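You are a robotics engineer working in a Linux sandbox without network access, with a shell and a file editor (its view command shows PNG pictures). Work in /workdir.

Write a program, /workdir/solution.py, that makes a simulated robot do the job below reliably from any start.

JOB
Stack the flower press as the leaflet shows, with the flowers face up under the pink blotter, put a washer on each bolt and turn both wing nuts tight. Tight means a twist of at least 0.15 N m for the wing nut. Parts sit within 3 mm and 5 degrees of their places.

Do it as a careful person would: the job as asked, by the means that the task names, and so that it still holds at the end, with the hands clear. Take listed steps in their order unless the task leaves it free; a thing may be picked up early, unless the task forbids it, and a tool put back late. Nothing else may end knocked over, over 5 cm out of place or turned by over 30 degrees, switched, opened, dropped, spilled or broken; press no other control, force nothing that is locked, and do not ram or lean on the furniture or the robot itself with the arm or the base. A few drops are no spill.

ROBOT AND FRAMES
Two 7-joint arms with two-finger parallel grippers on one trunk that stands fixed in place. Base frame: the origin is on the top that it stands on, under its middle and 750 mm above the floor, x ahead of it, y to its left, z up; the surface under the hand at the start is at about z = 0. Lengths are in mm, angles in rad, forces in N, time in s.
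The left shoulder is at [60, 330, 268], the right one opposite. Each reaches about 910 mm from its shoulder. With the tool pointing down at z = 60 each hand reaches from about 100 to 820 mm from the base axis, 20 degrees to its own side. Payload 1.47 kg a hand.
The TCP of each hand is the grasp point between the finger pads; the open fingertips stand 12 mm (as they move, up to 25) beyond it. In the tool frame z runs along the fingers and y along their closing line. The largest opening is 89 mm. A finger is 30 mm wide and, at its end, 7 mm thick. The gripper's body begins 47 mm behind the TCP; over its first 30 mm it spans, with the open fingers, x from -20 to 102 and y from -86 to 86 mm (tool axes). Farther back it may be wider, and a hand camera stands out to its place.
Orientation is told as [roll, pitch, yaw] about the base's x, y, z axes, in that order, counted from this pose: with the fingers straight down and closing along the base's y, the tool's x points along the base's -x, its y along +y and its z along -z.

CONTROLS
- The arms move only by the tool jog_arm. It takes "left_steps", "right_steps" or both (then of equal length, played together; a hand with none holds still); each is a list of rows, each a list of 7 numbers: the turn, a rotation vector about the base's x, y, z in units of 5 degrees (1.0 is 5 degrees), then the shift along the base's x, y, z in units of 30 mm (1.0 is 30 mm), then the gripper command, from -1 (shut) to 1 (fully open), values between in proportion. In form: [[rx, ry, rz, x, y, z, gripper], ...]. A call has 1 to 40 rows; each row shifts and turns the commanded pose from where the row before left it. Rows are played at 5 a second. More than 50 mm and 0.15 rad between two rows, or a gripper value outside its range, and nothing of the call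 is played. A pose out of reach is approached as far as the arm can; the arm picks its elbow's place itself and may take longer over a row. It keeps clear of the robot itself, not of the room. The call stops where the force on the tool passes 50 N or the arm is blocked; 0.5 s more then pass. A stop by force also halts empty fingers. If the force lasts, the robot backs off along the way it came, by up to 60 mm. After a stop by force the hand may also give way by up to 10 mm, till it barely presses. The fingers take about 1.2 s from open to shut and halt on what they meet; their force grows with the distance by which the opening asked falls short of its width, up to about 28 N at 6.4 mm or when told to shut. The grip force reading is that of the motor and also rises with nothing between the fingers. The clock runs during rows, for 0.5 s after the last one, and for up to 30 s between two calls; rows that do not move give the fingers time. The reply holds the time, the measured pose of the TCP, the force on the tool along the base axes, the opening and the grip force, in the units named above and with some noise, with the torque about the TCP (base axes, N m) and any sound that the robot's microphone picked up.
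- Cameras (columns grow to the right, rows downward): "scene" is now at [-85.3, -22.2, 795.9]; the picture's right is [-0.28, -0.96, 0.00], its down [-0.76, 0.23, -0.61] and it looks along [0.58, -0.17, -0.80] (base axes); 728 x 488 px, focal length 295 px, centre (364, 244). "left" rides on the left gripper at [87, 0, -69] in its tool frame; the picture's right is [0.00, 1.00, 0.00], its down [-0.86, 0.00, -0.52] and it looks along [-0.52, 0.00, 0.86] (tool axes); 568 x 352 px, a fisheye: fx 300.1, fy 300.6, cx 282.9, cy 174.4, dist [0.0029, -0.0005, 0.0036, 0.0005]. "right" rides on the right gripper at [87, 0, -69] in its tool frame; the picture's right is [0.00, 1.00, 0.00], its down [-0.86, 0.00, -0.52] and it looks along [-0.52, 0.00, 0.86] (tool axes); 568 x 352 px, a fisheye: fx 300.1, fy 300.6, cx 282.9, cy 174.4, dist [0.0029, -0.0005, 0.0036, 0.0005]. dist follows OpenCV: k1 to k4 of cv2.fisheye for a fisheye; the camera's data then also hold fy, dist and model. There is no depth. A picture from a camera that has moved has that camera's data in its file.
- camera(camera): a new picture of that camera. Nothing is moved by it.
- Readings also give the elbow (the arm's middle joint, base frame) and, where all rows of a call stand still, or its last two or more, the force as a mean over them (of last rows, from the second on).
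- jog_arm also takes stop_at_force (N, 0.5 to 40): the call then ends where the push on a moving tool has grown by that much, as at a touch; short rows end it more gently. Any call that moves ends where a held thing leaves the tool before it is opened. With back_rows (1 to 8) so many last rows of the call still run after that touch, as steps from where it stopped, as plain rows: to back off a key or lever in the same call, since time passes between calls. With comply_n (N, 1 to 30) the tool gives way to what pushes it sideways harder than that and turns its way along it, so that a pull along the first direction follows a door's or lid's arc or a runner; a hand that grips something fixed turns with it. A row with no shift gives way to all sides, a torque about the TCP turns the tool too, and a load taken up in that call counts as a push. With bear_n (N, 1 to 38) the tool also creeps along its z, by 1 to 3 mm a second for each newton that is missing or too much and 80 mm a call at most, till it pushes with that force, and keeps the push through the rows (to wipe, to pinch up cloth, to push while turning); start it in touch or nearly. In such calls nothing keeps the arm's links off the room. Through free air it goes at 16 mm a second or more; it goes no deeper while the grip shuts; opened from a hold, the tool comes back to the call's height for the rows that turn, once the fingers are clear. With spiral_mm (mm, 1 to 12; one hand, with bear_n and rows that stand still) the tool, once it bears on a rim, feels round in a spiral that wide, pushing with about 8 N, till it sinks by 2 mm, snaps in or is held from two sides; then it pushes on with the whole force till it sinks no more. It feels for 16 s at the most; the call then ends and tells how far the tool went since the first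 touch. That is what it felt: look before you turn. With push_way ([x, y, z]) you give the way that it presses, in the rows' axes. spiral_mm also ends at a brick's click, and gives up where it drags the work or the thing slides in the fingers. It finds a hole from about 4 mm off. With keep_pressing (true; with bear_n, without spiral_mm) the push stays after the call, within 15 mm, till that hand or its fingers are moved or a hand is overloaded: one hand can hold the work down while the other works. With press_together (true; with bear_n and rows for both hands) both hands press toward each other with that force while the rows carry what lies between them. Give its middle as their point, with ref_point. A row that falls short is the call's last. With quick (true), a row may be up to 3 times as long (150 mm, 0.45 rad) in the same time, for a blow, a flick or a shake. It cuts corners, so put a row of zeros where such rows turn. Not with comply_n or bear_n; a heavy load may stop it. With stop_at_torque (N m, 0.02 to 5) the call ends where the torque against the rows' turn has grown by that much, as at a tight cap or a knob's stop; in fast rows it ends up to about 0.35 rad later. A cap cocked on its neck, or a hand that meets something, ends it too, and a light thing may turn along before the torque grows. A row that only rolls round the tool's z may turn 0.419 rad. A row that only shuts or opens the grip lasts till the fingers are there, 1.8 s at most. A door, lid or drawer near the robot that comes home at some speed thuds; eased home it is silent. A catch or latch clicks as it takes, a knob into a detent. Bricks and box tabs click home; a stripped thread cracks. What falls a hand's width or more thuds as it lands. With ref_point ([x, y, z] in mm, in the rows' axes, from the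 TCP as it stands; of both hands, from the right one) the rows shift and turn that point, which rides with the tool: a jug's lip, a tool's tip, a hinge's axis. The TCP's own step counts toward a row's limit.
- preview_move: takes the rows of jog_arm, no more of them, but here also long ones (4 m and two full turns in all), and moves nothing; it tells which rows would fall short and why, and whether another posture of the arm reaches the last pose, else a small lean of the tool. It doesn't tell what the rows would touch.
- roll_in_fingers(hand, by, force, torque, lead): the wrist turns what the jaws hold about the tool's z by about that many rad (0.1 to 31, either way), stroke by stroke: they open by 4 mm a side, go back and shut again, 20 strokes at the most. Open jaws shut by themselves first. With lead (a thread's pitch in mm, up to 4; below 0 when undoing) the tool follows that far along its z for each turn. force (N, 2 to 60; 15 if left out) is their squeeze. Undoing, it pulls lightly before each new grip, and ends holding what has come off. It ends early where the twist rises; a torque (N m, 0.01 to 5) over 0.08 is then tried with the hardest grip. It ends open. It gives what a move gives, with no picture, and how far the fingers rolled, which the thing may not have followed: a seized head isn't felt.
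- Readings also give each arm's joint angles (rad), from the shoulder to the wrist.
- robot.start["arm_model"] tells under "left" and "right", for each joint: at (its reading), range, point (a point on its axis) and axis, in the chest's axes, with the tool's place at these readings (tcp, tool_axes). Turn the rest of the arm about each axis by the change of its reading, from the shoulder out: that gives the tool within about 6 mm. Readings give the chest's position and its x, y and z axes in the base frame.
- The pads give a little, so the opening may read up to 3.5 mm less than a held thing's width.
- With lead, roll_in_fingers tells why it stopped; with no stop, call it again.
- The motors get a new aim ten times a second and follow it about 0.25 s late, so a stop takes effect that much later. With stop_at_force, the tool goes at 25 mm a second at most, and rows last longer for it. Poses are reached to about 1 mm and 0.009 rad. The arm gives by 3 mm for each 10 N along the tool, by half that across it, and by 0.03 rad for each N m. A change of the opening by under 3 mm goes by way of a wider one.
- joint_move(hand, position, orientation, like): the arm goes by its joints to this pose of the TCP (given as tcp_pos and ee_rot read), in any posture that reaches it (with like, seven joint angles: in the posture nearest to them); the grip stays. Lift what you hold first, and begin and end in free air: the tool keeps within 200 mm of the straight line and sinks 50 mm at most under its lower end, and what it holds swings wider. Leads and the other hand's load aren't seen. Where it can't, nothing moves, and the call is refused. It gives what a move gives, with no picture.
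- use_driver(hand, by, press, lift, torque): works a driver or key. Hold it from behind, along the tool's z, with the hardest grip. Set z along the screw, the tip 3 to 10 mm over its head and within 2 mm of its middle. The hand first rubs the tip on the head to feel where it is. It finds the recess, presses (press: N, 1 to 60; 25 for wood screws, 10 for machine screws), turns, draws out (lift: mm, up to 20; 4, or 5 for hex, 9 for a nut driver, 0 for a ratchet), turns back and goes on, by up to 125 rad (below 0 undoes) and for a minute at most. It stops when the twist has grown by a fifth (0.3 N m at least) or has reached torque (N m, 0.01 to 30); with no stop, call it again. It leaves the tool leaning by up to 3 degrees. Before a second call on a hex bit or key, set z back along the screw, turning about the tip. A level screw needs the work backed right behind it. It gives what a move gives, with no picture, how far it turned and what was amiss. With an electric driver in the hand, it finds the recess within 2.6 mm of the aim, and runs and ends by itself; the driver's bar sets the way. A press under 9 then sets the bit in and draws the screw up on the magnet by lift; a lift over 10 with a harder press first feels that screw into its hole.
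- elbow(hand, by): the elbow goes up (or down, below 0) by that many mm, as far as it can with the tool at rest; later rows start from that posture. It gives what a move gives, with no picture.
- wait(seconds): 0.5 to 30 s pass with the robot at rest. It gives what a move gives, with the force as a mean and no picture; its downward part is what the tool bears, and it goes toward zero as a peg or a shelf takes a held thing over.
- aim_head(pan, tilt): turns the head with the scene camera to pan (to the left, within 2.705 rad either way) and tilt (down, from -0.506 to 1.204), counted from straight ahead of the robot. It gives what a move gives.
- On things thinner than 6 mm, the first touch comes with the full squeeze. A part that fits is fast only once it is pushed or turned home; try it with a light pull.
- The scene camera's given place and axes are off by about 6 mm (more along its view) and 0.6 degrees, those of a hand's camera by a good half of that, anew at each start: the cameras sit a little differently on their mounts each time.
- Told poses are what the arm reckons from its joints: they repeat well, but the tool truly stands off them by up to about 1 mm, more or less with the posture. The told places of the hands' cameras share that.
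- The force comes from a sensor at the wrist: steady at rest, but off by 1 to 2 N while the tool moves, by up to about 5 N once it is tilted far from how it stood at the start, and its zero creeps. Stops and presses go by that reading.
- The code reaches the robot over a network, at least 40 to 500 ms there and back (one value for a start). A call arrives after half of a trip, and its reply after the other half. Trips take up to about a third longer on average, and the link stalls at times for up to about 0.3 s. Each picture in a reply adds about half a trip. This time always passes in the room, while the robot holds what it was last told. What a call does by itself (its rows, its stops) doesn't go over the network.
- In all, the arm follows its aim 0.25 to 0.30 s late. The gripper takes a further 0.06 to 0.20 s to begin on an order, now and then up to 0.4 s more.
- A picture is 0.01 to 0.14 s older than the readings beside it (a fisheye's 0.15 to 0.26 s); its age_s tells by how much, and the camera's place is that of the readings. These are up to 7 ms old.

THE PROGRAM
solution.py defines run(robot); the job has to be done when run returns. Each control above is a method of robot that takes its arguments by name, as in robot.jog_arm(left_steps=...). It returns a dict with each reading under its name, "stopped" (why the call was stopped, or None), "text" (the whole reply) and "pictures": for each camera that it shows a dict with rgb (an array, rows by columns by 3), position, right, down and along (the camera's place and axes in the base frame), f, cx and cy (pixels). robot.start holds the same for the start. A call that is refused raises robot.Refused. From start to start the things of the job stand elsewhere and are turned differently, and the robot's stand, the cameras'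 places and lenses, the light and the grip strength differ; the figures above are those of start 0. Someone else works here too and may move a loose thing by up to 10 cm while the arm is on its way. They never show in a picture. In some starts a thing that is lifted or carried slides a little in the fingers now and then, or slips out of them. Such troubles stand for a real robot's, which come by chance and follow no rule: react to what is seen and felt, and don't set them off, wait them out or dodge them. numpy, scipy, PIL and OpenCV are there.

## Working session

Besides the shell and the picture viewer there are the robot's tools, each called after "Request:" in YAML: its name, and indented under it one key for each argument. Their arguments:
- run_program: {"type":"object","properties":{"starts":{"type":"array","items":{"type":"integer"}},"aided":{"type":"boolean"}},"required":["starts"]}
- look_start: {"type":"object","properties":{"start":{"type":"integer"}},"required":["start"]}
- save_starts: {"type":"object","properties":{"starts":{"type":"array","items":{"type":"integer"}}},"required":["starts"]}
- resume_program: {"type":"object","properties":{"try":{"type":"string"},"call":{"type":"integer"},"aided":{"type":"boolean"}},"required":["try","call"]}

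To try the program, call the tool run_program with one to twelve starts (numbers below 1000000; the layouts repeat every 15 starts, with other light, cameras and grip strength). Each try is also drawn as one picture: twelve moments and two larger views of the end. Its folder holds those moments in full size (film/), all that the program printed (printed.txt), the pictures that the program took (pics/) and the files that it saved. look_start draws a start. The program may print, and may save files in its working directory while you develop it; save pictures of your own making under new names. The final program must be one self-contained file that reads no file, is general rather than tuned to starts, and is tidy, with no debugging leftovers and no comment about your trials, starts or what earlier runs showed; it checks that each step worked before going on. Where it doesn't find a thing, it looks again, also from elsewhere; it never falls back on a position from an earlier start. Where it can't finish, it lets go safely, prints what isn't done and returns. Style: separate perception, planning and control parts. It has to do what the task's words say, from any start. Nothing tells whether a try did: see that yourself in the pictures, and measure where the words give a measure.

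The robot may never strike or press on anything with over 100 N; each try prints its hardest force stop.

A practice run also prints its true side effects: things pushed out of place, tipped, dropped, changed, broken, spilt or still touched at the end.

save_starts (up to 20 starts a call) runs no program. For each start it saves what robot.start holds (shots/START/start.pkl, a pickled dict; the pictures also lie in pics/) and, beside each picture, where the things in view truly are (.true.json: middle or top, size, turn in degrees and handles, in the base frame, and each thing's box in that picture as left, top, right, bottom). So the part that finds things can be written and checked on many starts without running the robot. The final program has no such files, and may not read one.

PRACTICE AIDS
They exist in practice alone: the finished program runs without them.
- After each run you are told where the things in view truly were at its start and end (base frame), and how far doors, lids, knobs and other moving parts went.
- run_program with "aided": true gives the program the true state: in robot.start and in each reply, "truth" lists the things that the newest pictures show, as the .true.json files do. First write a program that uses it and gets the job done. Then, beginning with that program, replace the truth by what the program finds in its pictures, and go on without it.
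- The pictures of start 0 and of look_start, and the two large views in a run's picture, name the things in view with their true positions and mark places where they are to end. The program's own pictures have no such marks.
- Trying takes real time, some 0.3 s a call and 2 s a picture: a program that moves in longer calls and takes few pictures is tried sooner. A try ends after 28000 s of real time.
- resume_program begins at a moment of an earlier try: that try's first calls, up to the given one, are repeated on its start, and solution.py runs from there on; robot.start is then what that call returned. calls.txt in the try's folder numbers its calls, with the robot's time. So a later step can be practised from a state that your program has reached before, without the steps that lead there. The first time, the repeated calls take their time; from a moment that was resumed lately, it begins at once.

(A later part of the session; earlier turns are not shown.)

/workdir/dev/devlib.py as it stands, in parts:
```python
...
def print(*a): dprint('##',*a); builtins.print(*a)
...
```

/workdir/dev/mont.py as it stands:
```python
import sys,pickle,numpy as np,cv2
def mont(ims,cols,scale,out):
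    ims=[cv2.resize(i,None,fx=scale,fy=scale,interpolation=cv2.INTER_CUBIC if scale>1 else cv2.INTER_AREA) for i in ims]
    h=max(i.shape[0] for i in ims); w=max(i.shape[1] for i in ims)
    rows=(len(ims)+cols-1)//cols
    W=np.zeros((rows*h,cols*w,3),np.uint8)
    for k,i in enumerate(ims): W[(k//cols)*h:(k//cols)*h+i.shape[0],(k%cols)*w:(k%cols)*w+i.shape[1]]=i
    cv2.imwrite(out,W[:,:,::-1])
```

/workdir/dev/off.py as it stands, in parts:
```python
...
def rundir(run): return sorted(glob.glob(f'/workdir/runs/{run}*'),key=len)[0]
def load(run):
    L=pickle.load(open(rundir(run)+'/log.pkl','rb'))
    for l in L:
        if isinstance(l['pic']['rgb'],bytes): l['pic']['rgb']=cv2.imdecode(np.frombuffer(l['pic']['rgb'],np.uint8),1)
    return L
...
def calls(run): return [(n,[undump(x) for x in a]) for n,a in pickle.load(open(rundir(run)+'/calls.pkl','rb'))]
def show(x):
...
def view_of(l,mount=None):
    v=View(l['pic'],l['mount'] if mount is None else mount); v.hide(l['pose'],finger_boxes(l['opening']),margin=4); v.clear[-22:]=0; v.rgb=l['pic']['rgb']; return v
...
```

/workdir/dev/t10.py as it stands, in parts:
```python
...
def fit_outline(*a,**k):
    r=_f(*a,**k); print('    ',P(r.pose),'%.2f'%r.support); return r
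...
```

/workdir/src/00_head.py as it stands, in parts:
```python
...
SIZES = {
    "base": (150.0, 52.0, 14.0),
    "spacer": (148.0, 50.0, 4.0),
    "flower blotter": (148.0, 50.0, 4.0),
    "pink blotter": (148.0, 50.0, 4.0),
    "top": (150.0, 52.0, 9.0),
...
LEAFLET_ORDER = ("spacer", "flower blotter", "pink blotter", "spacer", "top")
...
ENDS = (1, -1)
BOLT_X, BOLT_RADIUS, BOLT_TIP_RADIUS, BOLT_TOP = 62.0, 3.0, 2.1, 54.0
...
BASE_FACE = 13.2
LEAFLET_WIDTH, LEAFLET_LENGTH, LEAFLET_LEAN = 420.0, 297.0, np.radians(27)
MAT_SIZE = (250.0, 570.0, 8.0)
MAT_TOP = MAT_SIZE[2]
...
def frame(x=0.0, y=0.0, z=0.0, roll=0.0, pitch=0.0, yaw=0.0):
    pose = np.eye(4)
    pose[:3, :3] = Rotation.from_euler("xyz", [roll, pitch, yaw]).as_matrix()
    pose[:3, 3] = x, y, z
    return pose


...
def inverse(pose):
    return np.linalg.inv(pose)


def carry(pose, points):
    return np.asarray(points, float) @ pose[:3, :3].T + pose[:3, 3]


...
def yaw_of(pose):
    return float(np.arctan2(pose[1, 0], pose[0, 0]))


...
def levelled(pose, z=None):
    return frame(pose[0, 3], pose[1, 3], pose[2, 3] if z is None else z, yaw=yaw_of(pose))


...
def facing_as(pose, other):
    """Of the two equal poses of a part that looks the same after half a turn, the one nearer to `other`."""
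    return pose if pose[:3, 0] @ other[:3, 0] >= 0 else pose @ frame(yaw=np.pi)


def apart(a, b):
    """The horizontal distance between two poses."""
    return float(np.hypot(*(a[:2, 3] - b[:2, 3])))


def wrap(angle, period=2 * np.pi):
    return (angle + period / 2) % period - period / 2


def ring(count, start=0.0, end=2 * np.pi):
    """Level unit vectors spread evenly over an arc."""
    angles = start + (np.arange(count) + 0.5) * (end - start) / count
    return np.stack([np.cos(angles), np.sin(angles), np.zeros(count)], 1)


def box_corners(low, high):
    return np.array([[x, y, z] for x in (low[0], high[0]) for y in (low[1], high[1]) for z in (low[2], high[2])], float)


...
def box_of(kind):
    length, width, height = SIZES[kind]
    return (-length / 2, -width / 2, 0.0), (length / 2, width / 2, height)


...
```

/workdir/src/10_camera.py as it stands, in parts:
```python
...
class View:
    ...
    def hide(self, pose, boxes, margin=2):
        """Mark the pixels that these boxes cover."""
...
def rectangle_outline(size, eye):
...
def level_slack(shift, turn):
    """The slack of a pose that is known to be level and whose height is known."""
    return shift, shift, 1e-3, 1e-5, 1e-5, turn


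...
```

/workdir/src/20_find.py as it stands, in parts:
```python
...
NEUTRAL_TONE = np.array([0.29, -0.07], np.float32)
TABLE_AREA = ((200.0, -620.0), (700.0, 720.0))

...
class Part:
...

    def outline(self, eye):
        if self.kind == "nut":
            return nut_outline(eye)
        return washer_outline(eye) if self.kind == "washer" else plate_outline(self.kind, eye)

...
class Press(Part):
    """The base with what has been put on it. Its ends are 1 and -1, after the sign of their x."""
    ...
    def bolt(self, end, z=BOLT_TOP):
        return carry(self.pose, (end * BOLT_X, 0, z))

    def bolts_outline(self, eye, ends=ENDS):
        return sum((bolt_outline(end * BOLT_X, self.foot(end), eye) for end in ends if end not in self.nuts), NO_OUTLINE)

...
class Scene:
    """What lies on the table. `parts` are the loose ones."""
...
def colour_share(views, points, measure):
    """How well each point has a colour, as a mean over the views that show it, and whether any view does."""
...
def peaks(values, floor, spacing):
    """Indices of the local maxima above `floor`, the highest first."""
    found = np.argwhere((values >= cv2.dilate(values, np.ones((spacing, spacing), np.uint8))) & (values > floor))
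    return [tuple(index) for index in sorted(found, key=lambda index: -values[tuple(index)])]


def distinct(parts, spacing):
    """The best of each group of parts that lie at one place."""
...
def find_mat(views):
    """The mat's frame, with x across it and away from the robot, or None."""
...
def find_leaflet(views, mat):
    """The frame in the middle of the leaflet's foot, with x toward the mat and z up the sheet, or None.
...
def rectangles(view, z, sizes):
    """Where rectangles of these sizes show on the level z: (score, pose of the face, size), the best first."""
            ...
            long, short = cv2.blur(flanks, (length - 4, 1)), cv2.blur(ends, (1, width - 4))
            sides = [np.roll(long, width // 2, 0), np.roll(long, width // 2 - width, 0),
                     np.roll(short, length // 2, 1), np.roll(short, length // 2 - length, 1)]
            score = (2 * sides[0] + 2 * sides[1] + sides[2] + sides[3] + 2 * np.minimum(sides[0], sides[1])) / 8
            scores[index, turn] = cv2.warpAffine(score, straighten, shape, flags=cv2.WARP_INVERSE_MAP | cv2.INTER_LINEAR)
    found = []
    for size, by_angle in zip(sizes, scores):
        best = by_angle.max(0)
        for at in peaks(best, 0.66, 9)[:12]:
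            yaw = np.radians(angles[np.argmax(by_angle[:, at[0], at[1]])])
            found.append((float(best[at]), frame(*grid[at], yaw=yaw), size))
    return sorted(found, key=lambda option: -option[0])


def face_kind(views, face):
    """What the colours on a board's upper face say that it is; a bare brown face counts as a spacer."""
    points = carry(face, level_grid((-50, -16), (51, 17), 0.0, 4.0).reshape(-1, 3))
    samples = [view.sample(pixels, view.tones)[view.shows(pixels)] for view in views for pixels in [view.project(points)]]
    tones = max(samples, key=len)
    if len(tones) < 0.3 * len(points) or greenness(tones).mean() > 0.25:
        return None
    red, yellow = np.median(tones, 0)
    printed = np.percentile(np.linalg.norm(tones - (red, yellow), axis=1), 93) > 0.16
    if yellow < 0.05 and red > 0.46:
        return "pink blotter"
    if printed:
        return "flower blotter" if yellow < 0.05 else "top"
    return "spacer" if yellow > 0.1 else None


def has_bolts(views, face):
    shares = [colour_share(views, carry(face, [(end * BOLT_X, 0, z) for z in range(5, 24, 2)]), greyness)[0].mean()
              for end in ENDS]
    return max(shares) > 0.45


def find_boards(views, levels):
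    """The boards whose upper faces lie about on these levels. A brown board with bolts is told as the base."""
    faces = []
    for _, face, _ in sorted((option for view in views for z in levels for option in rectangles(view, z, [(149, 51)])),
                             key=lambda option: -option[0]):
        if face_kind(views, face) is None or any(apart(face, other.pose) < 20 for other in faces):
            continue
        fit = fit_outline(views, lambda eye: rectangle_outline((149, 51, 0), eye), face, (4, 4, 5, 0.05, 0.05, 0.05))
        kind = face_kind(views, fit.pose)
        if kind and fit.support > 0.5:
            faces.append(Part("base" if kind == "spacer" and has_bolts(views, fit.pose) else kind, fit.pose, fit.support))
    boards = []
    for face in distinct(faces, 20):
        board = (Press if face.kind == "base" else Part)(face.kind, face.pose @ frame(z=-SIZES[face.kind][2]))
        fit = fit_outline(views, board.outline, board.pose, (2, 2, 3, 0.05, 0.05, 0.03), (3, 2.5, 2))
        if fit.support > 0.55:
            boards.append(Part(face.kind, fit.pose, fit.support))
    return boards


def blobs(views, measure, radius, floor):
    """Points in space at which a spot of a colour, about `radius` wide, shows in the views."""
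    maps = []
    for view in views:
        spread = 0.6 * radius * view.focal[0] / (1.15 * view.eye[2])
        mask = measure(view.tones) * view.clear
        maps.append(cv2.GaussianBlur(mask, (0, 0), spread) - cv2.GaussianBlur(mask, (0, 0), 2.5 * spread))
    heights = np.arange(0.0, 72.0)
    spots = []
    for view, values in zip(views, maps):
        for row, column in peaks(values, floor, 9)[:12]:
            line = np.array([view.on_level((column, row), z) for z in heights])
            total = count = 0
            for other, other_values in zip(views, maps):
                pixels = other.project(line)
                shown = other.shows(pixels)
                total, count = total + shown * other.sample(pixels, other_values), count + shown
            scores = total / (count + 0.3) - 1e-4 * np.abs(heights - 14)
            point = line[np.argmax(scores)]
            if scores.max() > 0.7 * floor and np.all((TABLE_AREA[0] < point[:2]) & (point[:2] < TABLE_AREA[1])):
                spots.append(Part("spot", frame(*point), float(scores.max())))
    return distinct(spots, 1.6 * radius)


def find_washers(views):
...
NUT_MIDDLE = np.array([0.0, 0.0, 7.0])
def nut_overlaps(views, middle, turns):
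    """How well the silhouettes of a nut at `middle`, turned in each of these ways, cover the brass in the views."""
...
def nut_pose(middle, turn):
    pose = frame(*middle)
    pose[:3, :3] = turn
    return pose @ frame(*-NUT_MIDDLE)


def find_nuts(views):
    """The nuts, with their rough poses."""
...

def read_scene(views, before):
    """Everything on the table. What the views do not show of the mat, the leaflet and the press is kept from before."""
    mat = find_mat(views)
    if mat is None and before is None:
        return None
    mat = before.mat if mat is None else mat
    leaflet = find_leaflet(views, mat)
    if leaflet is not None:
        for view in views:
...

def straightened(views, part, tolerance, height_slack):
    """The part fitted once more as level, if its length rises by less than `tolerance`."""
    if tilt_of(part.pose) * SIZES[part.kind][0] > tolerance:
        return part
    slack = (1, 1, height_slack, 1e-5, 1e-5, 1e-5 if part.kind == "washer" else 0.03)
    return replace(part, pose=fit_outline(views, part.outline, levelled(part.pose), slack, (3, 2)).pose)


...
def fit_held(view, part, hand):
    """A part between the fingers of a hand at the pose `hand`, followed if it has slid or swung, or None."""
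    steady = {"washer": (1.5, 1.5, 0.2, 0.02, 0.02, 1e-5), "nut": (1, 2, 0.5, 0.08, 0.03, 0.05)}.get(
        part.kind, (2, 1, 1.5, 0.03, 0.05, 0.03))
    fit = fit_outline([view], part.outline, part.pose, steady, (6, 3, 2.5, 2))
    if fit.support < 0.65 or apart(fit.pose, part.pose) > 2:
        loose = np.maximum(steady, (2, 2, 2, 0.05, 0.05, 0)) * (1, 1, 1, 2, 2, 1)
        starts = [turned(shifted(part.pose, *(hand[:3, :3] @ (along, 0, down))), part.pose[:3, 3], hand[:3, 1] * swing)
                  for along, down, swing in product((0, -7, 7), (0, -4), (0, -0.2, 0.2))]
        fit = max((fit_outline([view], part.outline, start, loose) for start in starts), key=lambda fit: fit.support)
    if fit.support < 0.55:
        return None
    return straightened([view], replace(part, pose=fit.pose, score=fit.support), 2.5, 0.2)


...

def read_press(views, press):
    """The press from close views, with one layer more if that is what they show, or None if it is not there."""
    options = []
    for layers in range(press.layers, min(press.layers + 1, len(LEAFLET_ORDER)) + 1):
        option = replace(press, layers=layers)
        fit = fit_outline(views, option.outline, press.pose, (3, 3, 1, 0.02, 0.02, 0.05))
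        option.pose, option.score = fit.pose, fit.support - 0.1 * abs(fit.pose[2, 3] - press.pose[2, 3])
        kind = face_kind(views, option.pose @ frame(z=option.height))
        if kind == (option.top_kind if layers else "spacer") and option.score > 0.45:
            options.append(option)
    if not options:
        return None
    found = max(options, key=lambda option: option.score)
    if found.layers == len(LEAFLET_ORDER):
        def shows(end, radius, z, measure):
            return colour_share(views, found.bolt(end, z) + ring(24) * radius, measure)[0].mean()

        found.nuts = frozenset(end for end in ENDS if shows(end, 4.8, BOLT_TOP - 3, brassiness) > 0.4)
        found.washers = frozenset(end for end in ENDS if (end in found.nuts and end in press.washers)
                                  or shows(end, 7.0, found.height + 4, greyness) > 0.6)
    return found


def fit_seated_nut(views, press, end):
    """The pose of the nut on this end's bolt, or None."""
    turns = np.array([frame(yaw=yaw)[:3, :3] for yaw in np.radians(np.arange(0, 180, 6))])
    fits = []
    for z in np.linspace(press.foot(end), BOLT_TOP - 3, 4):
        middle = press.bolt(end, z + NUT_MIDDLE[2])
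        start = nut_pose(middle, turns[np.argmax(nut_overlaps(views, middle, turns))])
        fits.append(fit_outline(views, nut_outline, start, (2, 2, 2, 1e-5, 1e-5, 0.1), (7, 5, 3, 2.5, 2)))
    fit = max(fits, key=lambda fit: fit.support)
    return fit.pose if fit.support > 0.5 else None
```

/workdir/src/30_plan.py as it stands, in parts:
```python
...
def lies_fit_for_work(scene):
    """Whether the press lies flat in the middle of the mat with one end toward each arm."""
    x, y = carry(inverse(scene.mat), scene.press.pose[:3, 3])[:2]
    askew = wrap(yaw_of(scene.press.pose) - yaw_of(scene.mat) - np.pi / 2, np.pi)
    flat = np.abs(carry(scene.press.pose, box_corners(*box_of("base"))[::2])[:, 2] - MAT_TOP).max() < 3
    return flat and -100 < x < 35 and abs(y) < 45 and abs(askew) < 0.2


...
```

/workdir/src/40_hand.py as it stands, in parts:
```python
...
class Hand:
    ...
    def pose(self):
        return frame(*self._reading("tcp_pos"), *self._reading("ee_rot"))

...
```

```bash
cd /workdir; python - <<'E'
def sub(f,a,b):
    s=open(f).read(); assert s.count(a)==1,(f,a,s.count(a)); open(f,'w').write(s.replace(a,b))
def subdef(f,start,end,b):
    s=open(f).read(); i=s.index(start); j=s.index(end,i+1) if end else len(s); open(f,'w').write(s[:i]+b+s[j:])
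J='src/50_job.py'; F='src/20_find.py'; PL='src/30_plan.py'; H='src/00_head.py'
sub(F,'''        for at in peaks(best, 0.66, 9)[:12]:
            yaw = np.radians(angles[np.argmax(by_angle[:, at[0], at[1]])])
            found.append((float(best[at]), frame(*grid[at], yaw=yaw), size))
    return sorted(found, key=lambda option: -option[0])
''','''        for at in peaks(best + 0.01 * cv2.blur(best, (5, 5)), 0.62, 9)[:16]:
            yaw = np.radians(angles[np.argmax(by_angle[:, at[0], at[1]])])
            found.append((float(best[at]), frame(*grid[at], yaw=yaw), size))
    return sorted(found, key=lambda option: -option[0])
''')
sub(F,'''    printed = np.percentile(np.linalg.norm(tones - (red, yellow), axis=1), 93) > 0.16
''','''    printed = np.percentile(tones[:, 0], 95) > red + 0.12
''')
subdef(F,'def find_boards','def blobs','''def board_face(eye):
    return rectangle_outline((*BOARD_FACE, 0), eye)


def fit_leaning_face(views, face):
    """The best fit of a board's face that may lean any way from this level guess."""
    fits = [fit_outline(views, board_face, face @ frame(roll=roll, pitch=pitch), (6, 6, 8, 0.2, 0.15, 0.1), (12, 7, 3))
            for roll, pitch in ((0.3, 0), (-0.3, 0), (0.65, 0), (-0.65, 0), (0, 0.25), (0, -0.25))]
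    return max(fits, key=lambda fit: fit.support)


def find_boards(views, levels, leaning=False):
    """The boards whose upper faces lie about on these levels. A brown board with bolts is told as the base."""
    sizes = [(BOARD_FACE[0], BOARD_FACE[1] * share) for share in ((1, 0.86, 0.72) if leaning else (1,))]
    options = [option for view in views for z in levels for option in rectangles(view, z, sizes)]
    faces, tried = [], []
    for _, face, _ in sorted(options, key=lambda option: -option[0]):
        if any(apart(face, other.pose) < 25 and other.score > 0.8 for other in faces):
            continue
        if any(np.linalg.norm((face - other)[:3, 3]) < 6 for other in tried) or face_kind(views, face) is None:
            continue
        tried.append(face)
        fit = fit_outline(views, board_face, face, (4, 4, 5, 0.05, 0.05, 0.05))
        if leaning and fit.support < 0.75:
            fit = max(fit, fit_leaning_face(views, face), key=lambda fit: fit.support)
        kind = face_kind(views, fit.pose)
        if kind and fit.support > 0.5:
            faces.append(Part("base" if kind == "spacer" and has_bolts(views, fit.pose) else kind, fit.pose, fit.support))
    boards = []
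    for face in distinct(faces, 20):
        board = (Press if face.kind == "base" else Part)(face.kind, face.pose @ frame(z=-SIZES[face.kind][2]))
        fit = fit_outline(views, board.outline, board.pose, (2, 2, 3, 0.05, 0.05, 0.03), (3, 2.5, 2))
        if fit.support > 0.55:
            boards.append(Part(face.kind, fit.pose, fit.support))
    return boards


''')
sub(F,'''TABLE_AREA =''','''BOARD_FACE = (149.0, 51.0)
TABLE_AREA =''')
sub(F,'''    def outline(self, eye):
        return rectangle_outline((*SIZES[self.top_kind][:2], self.height), eye) + self.bolts_outline(eye)
''','''    def face_outline(self, eye):
        return rectangle_outline((*SIZES[self.top_kind][:2], self.height), eye)

    def outline(self, eye):
        return self.face_outline(eye) + self.bolts_outline(eye)
''')
subdef(F,'def read_scene','def straightened','''def press_among(boards, before):
    """The press, and the boards that are not its upper face. A press that has not moved is kept as it was known."""
    on_top = "base" if before is None or before.top_kind == "spacer" else before.top_kind
    press, loose = before, []
    for board in boards:
        face = board.pose @ frame(z=SIZES[board.kind][2])
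        if board.kind != on_top:
            kind = "spacer" if board.kind == "base" else board.kind
            loose.append(Part(kind, face @ frame(z=-SIZES[kind][2]), board.score))
        elif before is None:
            press = Press("base", face @ frame(z=-BASE_FACE))
        elif np.abs(carry(inverse(before.pose), carry(face, [(BOLT_X, 0, 0)]))[0, :2]) @ (0, 1) > 5 or apart(face, before.pose) > 5:
            press = replace(before, pose=facing_as(face, before.pose) @ frame(z=-before.height))
    return press, loose


def read_scene(views, before, thorough=False):
    """Everything on the table. What the views do not show of the mat, the leaflet and the press is kept from before."""
    mat = find_mat(views)
    if mat is None and before is None:
        return None
    mat = before.mat if mat is None else mat
    leaflet = find_leaflet(views, mat)
    if leaflet is not None:
        for view in views:
            view.hide(leaflet, [((0, -LEAFLET_WIDTH / 2, z), (0, LEAFLET_WIDTH / 2, z + 50)) for z in range(0, 250, 50)])
    elif before is not None:
        leaflet = before.leaflet
    press = before.press if before else None
    levels = [18.0] + ([MAT_TOP + press.height] if press and press.layers > 1 else [])
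    press, parts = press_among(find_boards(views, (14.0, 30.0, 46.0, 62.0) if thorough else levels, thorough), press)
    for view in views:
        for part in parts + ([press] if press else []):
            if getattr(part, "top_kind", part.kind) == "flower blotter":
                low, high = box_of("flower blotter")
                view.hide(part.pose, [(low, (*high[:2], getattr(part, "height", high[2])))])
    for small, ends in ((find_washers(views), press.washers if press else ()), (find_nuts(views), press.nuts if press else ())):
        parts += [part for part in small if all(apart(part.pose, frame(*press.bolt(end))) > 12 for end in ends)]
    parts = [part for part in parts if abs(carry(inverse(mat), part.pose[:3, 3])[1]) < MAT_SIZE[1] / 2 + 150]
    return Scene(mat, leaflet, press, parts)


''')
sub(F,'''        elif np.abs(carry(inverse(before.pose), carry(face, [(BOLT_X, 0, 0)]))[0, :2]) @ (0, 1) > 5 or apart(face, before.pose) > 5:
''','''        elif apart(face, before.pose) > 5 or abs(wrap(yaw_of(face) - yaw_of(before.pose), np.pi)) > 0.06:
''')
sub(F,'''        fit = max((fit_outline([view], part.outline, start, loose) for start in starts), key=lambda fit: fit.support)
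    if fit.support < 0.55:
''','''        slid = max((fit_outline([view], part.outline, start, loose) for start in starts), key=lambda fit: fit.support)
        fit = slid if slid.support > fit.support + 0.12 else fit
    if fit.support < 0.5:
''')
subdef(F,'def read_press',None,'''def fit_seated_nut(views, press, end):
    """The pose of the nut that sits upright on this end's bolt, or None."""
    turns = np.array([frame(yaw=yaw)[:3, :3] for yaw in np.radians(np.arange(0, 180, 6))])
    fits = []
    for z in np.linspace(press.height + SIZES["washer"][2], BOLT_TOP - 3, 4):
        middle = press.bolt(end, z + NUT_MIDDLE[2])
        overlaps = nut_overlaps(views, middle, turns)
        if overlaps.max() > 0.15:
            start = nut_pose(middle, turns[np.argmax(overlaps)])
            fits.append(fit_outline(views, nut_outline, start, (2, 2, 2, 1e-5, 1e-5, 0.1), (7, 5, 3, 2.5, 2)))
    fits = [fit for fit in fits if fit.support > 0.5 and apart(fit.pose, frame(*press.bolt(end))) < 4.5]
    return max(fits, key=lambda fit: fit.support).pose if fits else None


def read_press(views, press):
    """The press from close views, with one layer more if that is what they show, or None if it is not there."""
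    faces = [face for _, face, _ in rectangles(views[0], press.bolt(0, press.height)[2], [BOARD_FACE])]
    starts = [press.pose] + [facing_as(face, press.pose) @ frame(z=-press.height) for face in faces if apart(face, press.pose) < 40][:2]
    options = []
    for layers, start in product(range(press.layers, min(press.layers + 1, len(LEAFLET_ORDER)) + 1), starts):
        option = replace(press, layers=layers)
        fit = fit_outline(views, option.face_outline, start, (3, 3, 3, 0.01, 0.02, 0.05))
        option.pose, option.score = fit.pose, fit.support - 0.15 * abs(fit.pose[2, 3] - press.pose[2, 3])
        kind = face_kind(views, option.pose @ frame(z=option.height))
        if kind == (option.top_kind if layers else "spacer") and option.score > 0.4:
            options.append(option)
    if not options:
        return None
    found = max(options, key=lambda option: option.score)
    if found.lies_flat():
        found.pose = fit_outline(views, found.outline, levelled(found.pose, MAT_TOP), level_slack(1, 0.02), (3, 2)).pose
    if found.layers == len(LEAFLET_ORDER):
        found.nuts = frozenset(end for end in ENDS if fit_seated_nut(views, found, end) is not None)
        rings = {end: found.bolt(end, found.height + SIZES["washer"][2]) + ring(24) * 7.0 for end in ENDS}
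        found.washers = frozenset(end for end in ENDS if end in found.nuts & press.washers
                                  or colour_share(views, rings[end], greyness)[0].mean() > 0.6)
    return found
''')
sub(F,'''    def bolts_outline(self''','''    def lies_flat(self):
        """Whether all four corners rest on the mat."""
        return np.abs(carry(self.pose, box_corners(*box_of("base"))[::2])[:, 2] - MAT_TOP).max() < 2.8

    def bolts_outline(self''')
sub(PL,'''    flat = np.abs(carry(scene.press.pose, box_corners(*box_of("base"))[::2])[:, 2] - MAT_TOP).max() < 3
    return flat and''','''    return scene.press.lies_flat() and''')
E
cat > dev/t15.py <<'E'
exec(open('/workdir/dev/off.py').read())
import time,re
which=sys.argv[1]
for run in sorted(sum([glob.glob(f'/workdir/runs/{r}*') for r in sys.argv[2:]],[])):
    run=run.split('/')[-1]; L=load(run); old={int(m[1]):m[2] for l in open(rundir(run)+'/out.txt') for m in [re.match(r' > \w+ #(\d+) (.*) cpu',l)] if m}
    print(run); lastkey=None
    for i,(n,a) in enumerate(calls(run)):
        if n!=which: continue
        vs=[view_of(L[k]) for k in a[0]]; t=time.time(); r=globals()[n](vs,*a[1:]); tr=L[a[0][0]]['truth']
        if n=='read_press':
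            base=[x for x in tr or [] if 'base' in x['name']]
            key=(r.layers,r.washers,r.nuts) if r else None
            if key!=lastkey or not r or r.score<0.7: print('  ',i,show(r),'| old',old.get(i,'')[-28:],'|',base and (base[0]['centre'][:2],base[0]['yaw']),'%.1f'%(time.time()-t))
            lastkey=key
E
python dev/t15.py read_press 016 015
```

```text
015_start1
   8 PRESS (434.6 60.9 8.0 | 0.0 0.0 90.5) L0 w[] n[] s0.92 | old 4 0.0 90.5) L0 w[] n[] s0.78 | ([435.0, 60.0], 90.0) 0.4
   17 PRESS (434.4 60.2 8.0 | 0.0 0.0 90.8) L1 w[] n[] s0.83 | old 1 0.2 90.6) L1 w[] n[] s0.76 | ([435.0, 60.0], 90.0) 0.5
   26 PRESS (434.7 60.8 8.0 | 0.0 -0.0 90.2) L2 w[] n[] s0.79 | old  -0.3 89.9) L2 w[] n[] s0.74 | ([435.0, 60.0], 90.0) 0.4
   35 PRESS (434.3 61.0 8.0 | 0.0 0.0 90.4) L3 w[] n[] s0.82 | old  -0.4 89.8) L3 w[] n[] s0.68 | ([435.0, 60.0], 90.0) 0.3
   44 PRESS (434.6 60.4 8.0 | 0.0 0.0 90.3) L4 w[] n[] s0.87 | old 9 0.2 90.4) L4 w[] n[] s0.83 | ([435.0, 60.0], 90.0) 0.3
   63 PRESS (435.6 59.6 8.0 | 0.0 -0.0 89.8) L5 w[] n[] s0.95 | old  -0.4 89.6) L5 w[] n[] s0.79 | ([435.0, 59.0], 90.0) 0.3
   76 PRESS (435.3 60.2 8.0 | 0.0 -0.0 89.8) L5 w[1] n[] s0.91 | old -0.4 89.6) L5 w[1] n[] s0.71 | ([435.0, 59.0], 90.0) 0.2
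   85 PRESS (435.1 60.2 8.0 | 0.0 -0.0 89.8) L5 w[-1, 1] n[] s0.93 | old  89.7) L5 w[-1, 1] n[] s0.66 | ([435.0, 59.0], 90.0) 0.2
   94 PRESS (435.0 61.1 8.0 | 0.0 0.0 89.0) L5 w[-1, 1] n[1] s0.89 | old 89.0) L5 w[-1, 1] n[1] s0.71 | ([435.0, 60.0], 89.0) 0.4
   103 PRESS (434.8 60.9 8.0 | -0.0 -0.0 88.9) L5 w[-1, 1] n[-1, 1] s0.91 | old ) L5 w[-1, 1] n[-1, 1] s0.74 | ([435.0, 60.0], 89.0) 0.8
   129 PRESS (439.9 48.4 11.5 | -1.7 -0.8 88.7) L5 w[] n[] s0.46 | old ) L5 w[-1, 1] n[-1, 1] s0.57 | ([438.0, 60.0], 89.0) 1.1
015_start3
   3 None | old None | ([374.0, -75.0], -28.0) 0.4
   5 None | old None | ([374.0, -75.0], -28.0) 0.4
   12 PRESS (436.1 -40.5 8.0 | -0.0 0.0 89.8) L0 w[] n[] s0.80 | old 2 0.1 89.8) L0 w[] n[] s0.76 | ([436.0, -40.0], 90.0) 0.5
   21 PRESS (435.9 -40.3 8.0 | 0.0 0.0 89.9) L1 w[] n[] s0.75 | old 8 0.3 90.0) L1 w[] n[] s0.73 | ([436.0, -40.0], 90.0) 0.4
   30 PRESS (436.1 -40.3 8.0 | 0.0 -0.0 90.1) L2 w[] n[] s0.82 | old  -0.2 89.7) L2 w[] n[] s0.75 | ([436.0, -40.0], 90.0) 0.4
   39 PRESS (435.6 -40.4 8.0 | 0.0 -0.0 90.2) L3 w[] n[] s0.86 | old  -0.2 90.0) L3 w[] n[] s0.86 | ([436.0, -40.0], 90.0) 0.3
   50 PRESS (436.8 -40.6 8.0 | -0.0 0.0 89.7) L4 w[] n[] s0.87 | old 6 0.2 89.9) L4 w[] n[] s0.81 | ([436.0, -40.0], 90.0) 0.4
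   59 PRESS (436.1 -40.3 8.0 | 0.0 0.0 89.8) L5 w[] n[] s0.92 | old 1 0.3 89.9) L5 w[] n[] s0.78 | ([436.0, -40.0], 90.0) 0.4
   68 PRESS (435.9 -40.7 8.0 | 0.0 0.0 90.0) L5 w[1] n[] s0.95 | old -0.0 90.0) L5 w[1] n[] s0.82 | ([436.0, -40.0], 90.0) 0.2
   81 PRESS (436.7 -40.6 8.0 | 0.0 0.0 89.8) L5 w[-1, 1] n[] s0.87 | old  89.8) L5 w[-1, 1] n[] s0.76 | ([436.0, -40.0], 90.0) 0.2
   90 PRESS (436.8 -42.0 8.0 | 0.0 0.0 89.2) L5 w[-1, 1] n[1] s0.87 | old 89.2) L5 w[-1, 1] n[1] s0.74 | ([436.0, -41.0], 89.0) 0.5
   99 PRESS (440.9 -43.6 8.0 | 0.0 0.0 86.1) L5 w[-1, 1] n[-1, 1] s0.89 | old ) L5 w[-1, 1] n[-1, 1] s0.75 | ([441.0, -43.0], 86.0) 0.9
   100 PRESS (441.0 -43.8 8.0 | 0.0 0.0 85.9) L5 w[-1, 1] n[-1, 1] s0.60 | old ) L5 w[-1, 1] n[-1, 1] s0.61 | ([441.0, -43.0], 86.0) 1.2
016_start0
   12 PRESS (435.8 27.1 8.0 | 0.0 0.0 89.6) L0 w[] n[] s0.91 | old 4 0.3 89.7) L0 w[] n[] s0.74 | ([436.0, 27.0], -90.0) 0.4
   20 PRESS (435.9 27.3 8.0 | 0.0 0.0 89.4) L0 w[] n[] s0.68 | old 2 0.2 89.6) L0 w[] n[] s0.66 | ([436.0, 27.0], -90.0) 0.5
   41 PRESS (436.2 27.9 8.0 | -0.0 0.0 89.4) L1 w[] n[] s0.83 | old 7 0.6 89.5) L1 w[] n[] s0.61 | ([436.0, 27.0], -90.0) 0.4
   51 PRESS (435.7 27.2 8.0 | 0.0 -0.0 89.9) L2 w[] n[] s0.82 | old 3 0.1 89.8) L2 w[] n[] s0.81 | ([436.0, 27.0], -90.0) 0.4
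   60 PRESS (435.4 27.1 8.0 | 0.0 0.0 90.0) L3 w[] n[] s0.86 | old  -0.0 89.8) L3 w[] n[] s0.78 | ([436.0, 27.0], -90.0) 0.4
016_start10
   8 PRESS (461.0 82.9 8.0 | 0.0 -0.0 92.9) L0 w[] n[] s0.93 | old  -0.1 92.9) L0 w[] n[] s0.86 | ([462.0, 83.0], -87.0) 0.4
   17 PRESS (460.5 83.5 8.0 | 0.0 0.0 92.8) L1 w[] n[] s0.81 | old 1 0.4 93.1) L0 w[] n[] s0.68 | ([462.0, 83.0], -87.0) 0.4
   28 PRESS (461.6 83.0 8.0 | 0.0 -0.0 92.8) L2 w[] n[] s0.81 | old  -0.6 92.4) L2 w[] n[] s0.76 | ([462.0, 83.0], -87.0) 0.3
   37 PRESS (461.7 83.0 8.0 | -0.0 -0.0 92.6) L3 w[] n[] s0.87 | old 3 0.1 92.7) L3 w[] n[] s0.82 | ([462.0, 83.0], -87.0) 0.3
   46 PRESS (460.7 83.2 8.0 | 0.0 0.0 92.5) L4 w[] n[] s0.85 | old 6 0.6 92.9) L4 w[] n[] s0.77 | ([462.0, 83.0], -87.0) 0.3
   55 PRESS (460.0 83.6 8.0 | 0.0 0.0 91.8) L5 w[] n[] s0.88 | old 3 0.4 92.0) L5 w[] n[] s0.66 | ([462.0, 83.0], -88.0) 0.3
   64 PRESS (460.9 82.8 8.0 | 0.0 -0.0 91.9) L5 w[1] n[] s0.94 | old -0.3 91.7) L5 w[1] n[] s0.71 | ([462.0, 83.0], -88.0) 0.2
   73 PRESS (461.0 82.6 8.0 | 0.0 -0.0 91.9) L5 w[-1, 1] n[] s0.90 | old  91.7) L5 w[-1, 1] n[] s0.70 | ([462.0, 83.0], -88.0) 0.2
   91 PRESS (460.5 82.7 8.0 | 0.0 0.0 92.0) L5 w[-1, 1] n[1] s0.86 | old 91.9) L5 w[-1, 1] n[1] s0.58 | ([461.0, 82.0], -87.0) 0.5
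   100 PRESS (462.0 81.4 8.0 | 0.0 -0.0 90.7) L5 w[-1, 1] n[-1, 1] s0.85 | old ) L5 w[-1, 1] n[-1, 1] s0.70 | ([463.0, 81.0], -89.0) 0.9
016_start13
   8 PRESS (395.4 9.9 8.0 | 0.0 0.0 90.1) L0 w[] n[] s0.94 | old 3 0.2 90.2) L0 w[] n[] s0.84 | ([395.0, 10.0], 90.0) 0.3
   17 PRESS (394.6 8.9 8.0 | 0.0 0.0 90.2) L1 w[] n[] s0.81 | old 9 0.5 90.2) L1 w[] n[] s0.76 | ([395.0, 10.0], 90.0) 0.4
   26 PRESS (395.3 10.0 8.0 | 0.0 -0.0 90.3) L2 w[] n[] s0.83 | old  -0.3 89.9) L2 w[] n[] s0.79 | ([395.0, 10.0], 90.0) 0.3
   35 PRESS (395.8 10.0 8.0 | 0.0 0.0 90.0) L3 w[] n[] s0.85 | old  -0.2 89.8) L3 w[] n[] s0.73 | ([395.0, 10.0], 90.0) 0.3
   45 PRESS (395.4 9.5 8.0 | 0.0 -0.0 89.7) L4 w[] n[] s0.87 | old  -0.1 89.6) L4 w[] n[] s0.78 | ([395.0, 10.0], 90.0) 0.2
   54 PRESS (395.1 9.5 8.0 | 0.0 0.0 89.3) L5 w[] n[] s0.89 | old 2 0.2 89.4) L5 w[] n[] s0.78 | ([395.0, 10.0], 90.0) 0.4
   63 PRESS (396.0 10.1 8.0 | 0.0 0.0 89.5) L5 w[1] n[] s0.96 | old  0.1 89.5) L5 w[1] n[] s0.79 | ([395.0, 10.0], 90.0) 0.2
   72 PRESS (395.1 9.4 8.0 | 0.0 0.0 89.4) L5 w[-1, 1] n[] s0.89 | old  89.6) L5 w[-1, 1] n[] s0.70 | ([395.0, 10.0], 90.0) 0.2
   81 PRESS (396.4 9.6 8.0 | 0.0 0.0 88.8) L5 w[-1, 1] n[1] s0.88 | old 88.8) L5 w[-1, 1] n[1] s0.67 | ([395.0, 10.0], 89.0) 0.5
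016_start2
   8 PRESS (450.2 -43.1 8.0 | 0.0 0.0 93.4) L0 w[] n[] s0.92 | old 4 0.2 93.5) L0 w[] n[] s0.75 | ([451.0, -43.0], 93.0) 0.4
   17 PRESS (449.8 -43.3 8.0 | 0.0 0.0 93.8) L1 w[] n[] s0.82 | old 4 0.4 93.7) L0 w[] n[] s0.65 | ([451.0, -43.0], 93.0) 0.4
   28 PRESS (450.6 -43.7 8.0 | 0.0 0.0 93.3) L2 w[] n[] s0.84 | old 1 0.6 93.4) L2 w[] n[] s0.79 | ([451.0, -43.0], 93.0) 0.3
   38 PRESS (450.7 -43.6 8.0 | 0.0 0.0 92.7) L3 w[] n[] s0.80 | old 2 0.4 92.6) L3 w[] n[] s0.66 | ([451.0, -43.0], 93.0) 0.3
   47 PRESS (450.7 -43.1 8.0 | 0.0 0.0 93.1) L4 w[] n[] s0.89 | old 8 0.4 93.2) L4 w[] n[] s0.78 | ([451.0, -43.0], 93.0) 0.3
   57 PRESS (450.3 -43.8 8.0 | 0.0 0.0 93.0) L5 w[] n[] s0.91 | old 3 0.6 93.2) L5 w[] n[] s0.80 | ([451.0, -43.0], 93.0) 0.3
   66 PRESS (450.5 -44.1 8.0 | 0.0 0.0 93.0) L5 w[1] n[] s0.90 | old  0.6 93.2) L5 w[1] n[] s0.72 | ([451.0, -43.0], 93.0) 0.2
   75 PRESS (450.3 -43.7 8.0 | 0.0 0.0 93.0) L5 w[-1, 1] n[] s0.94 | old  93.2) L5 w[-1, 1] n[] s0.80 | ([451.0, -43.0], 93.0) 0.2
   90 PRESS (444.9 -42.2 8.0 | 0.0 0.0 88.5) L5 w[-1, 1] n[1] s0.88 | old None | ([445.0, -42.0], 89.0) 0.5
   107 PRESS (445.9 -44.0 8.0 | 0.0 0.0 86.3) L5 w[-1, 1] n[-1, 1] s0.86 | old ) L5 w[-1, 1] n[-1, 1] s0.73 | ([446.0, -43.0], 86.0) 0.8
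016_start4
   8 PRESS (380.5 -90.5 8.0 | 0.0 -0.0 89.8) L0 w[] n[] s0.94 | old  -0.1 89.8) L0 w[] n[] s0.90 | ([380.0, -91.0], 90.0) 0.3
   17 PRESS (380.4 -91.1 8.0 | 0.0 0.0 90.1) L1 w[] n[] s0.86 | old 1 0.2 90.1) L1 w[] n[] s0.87 | ([380.0, -91.0], 90.0) 0.5
   26 PRESS (380.2 -90.4 8.0 | 0.0 -0.0 89.9) L2 w[] n[] s0.85 | old  -0.2 89.6) L2 w[] n[] s0.85 | ([380.0, -91.0], 90.0) 0.2
   36 PRESS (381.2 -90.5 8.0 | -0.0 -0.0 90.0) L3 w[] n[] s0.84 | old  -0.6 89.6) L3 w[] n[] s0.75 | ([380.0, -91.0], 90.0) 0.2
   45 PRESS (379.7 -90.8 8.0 | 0.0 -0.0 90.0) L4 w[] n[] s0.90 | old  -0.3 90.1) L4 w[] n[] s0.77 | ([380.0, -91.0], 90.0) 0.2
   56 PRESS (380.2 -91.2 8.0 | 0.0 0.0 89.9) L5 w[] n[] s0.90 | old 3 0.2 90.0) L5 w[] n[] s0.82 | ([380.0, -91.0], 90.0) 0.3
   65 PRESS (380.3 -91.3 8.0 | 0.0 0.0 90.0) L5 w[1] n[] s0.91 | old  0.1 90.0) L5 w[1] n[] s0.76 | ([380.0, -91.0], 90.0) 0.2
   78 PRESS (380.3 -91.4 8.0 | 0.0 0.0 89.8) L5 w[-1, 1] n[] s0.93 | old  89.9) L5 w[-1, 1] n[] s0.82 | ([380.0, -91.0], 90.0) 0.2
   118 PRESS (379.5 -92.9 8.0 | -0.0 0.0 89.6) L5 w[-1, 1] n[1] s0.88 | old 89.7) L5 w[-1, 1] n[1] s0.73 | ([379.0, -92.0], 90.0) 0.5
   132 PRESS (381.1 -93.1 8.0 | -0.0 -0.0 86.7) L5 w[-1, 1] n[-1, 1] s0.80 | old ) L5 w[-1, 1] n[-1, 1] s0.70 | ([381.0, -92.0], 87.0) 0.7
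016_start7
```

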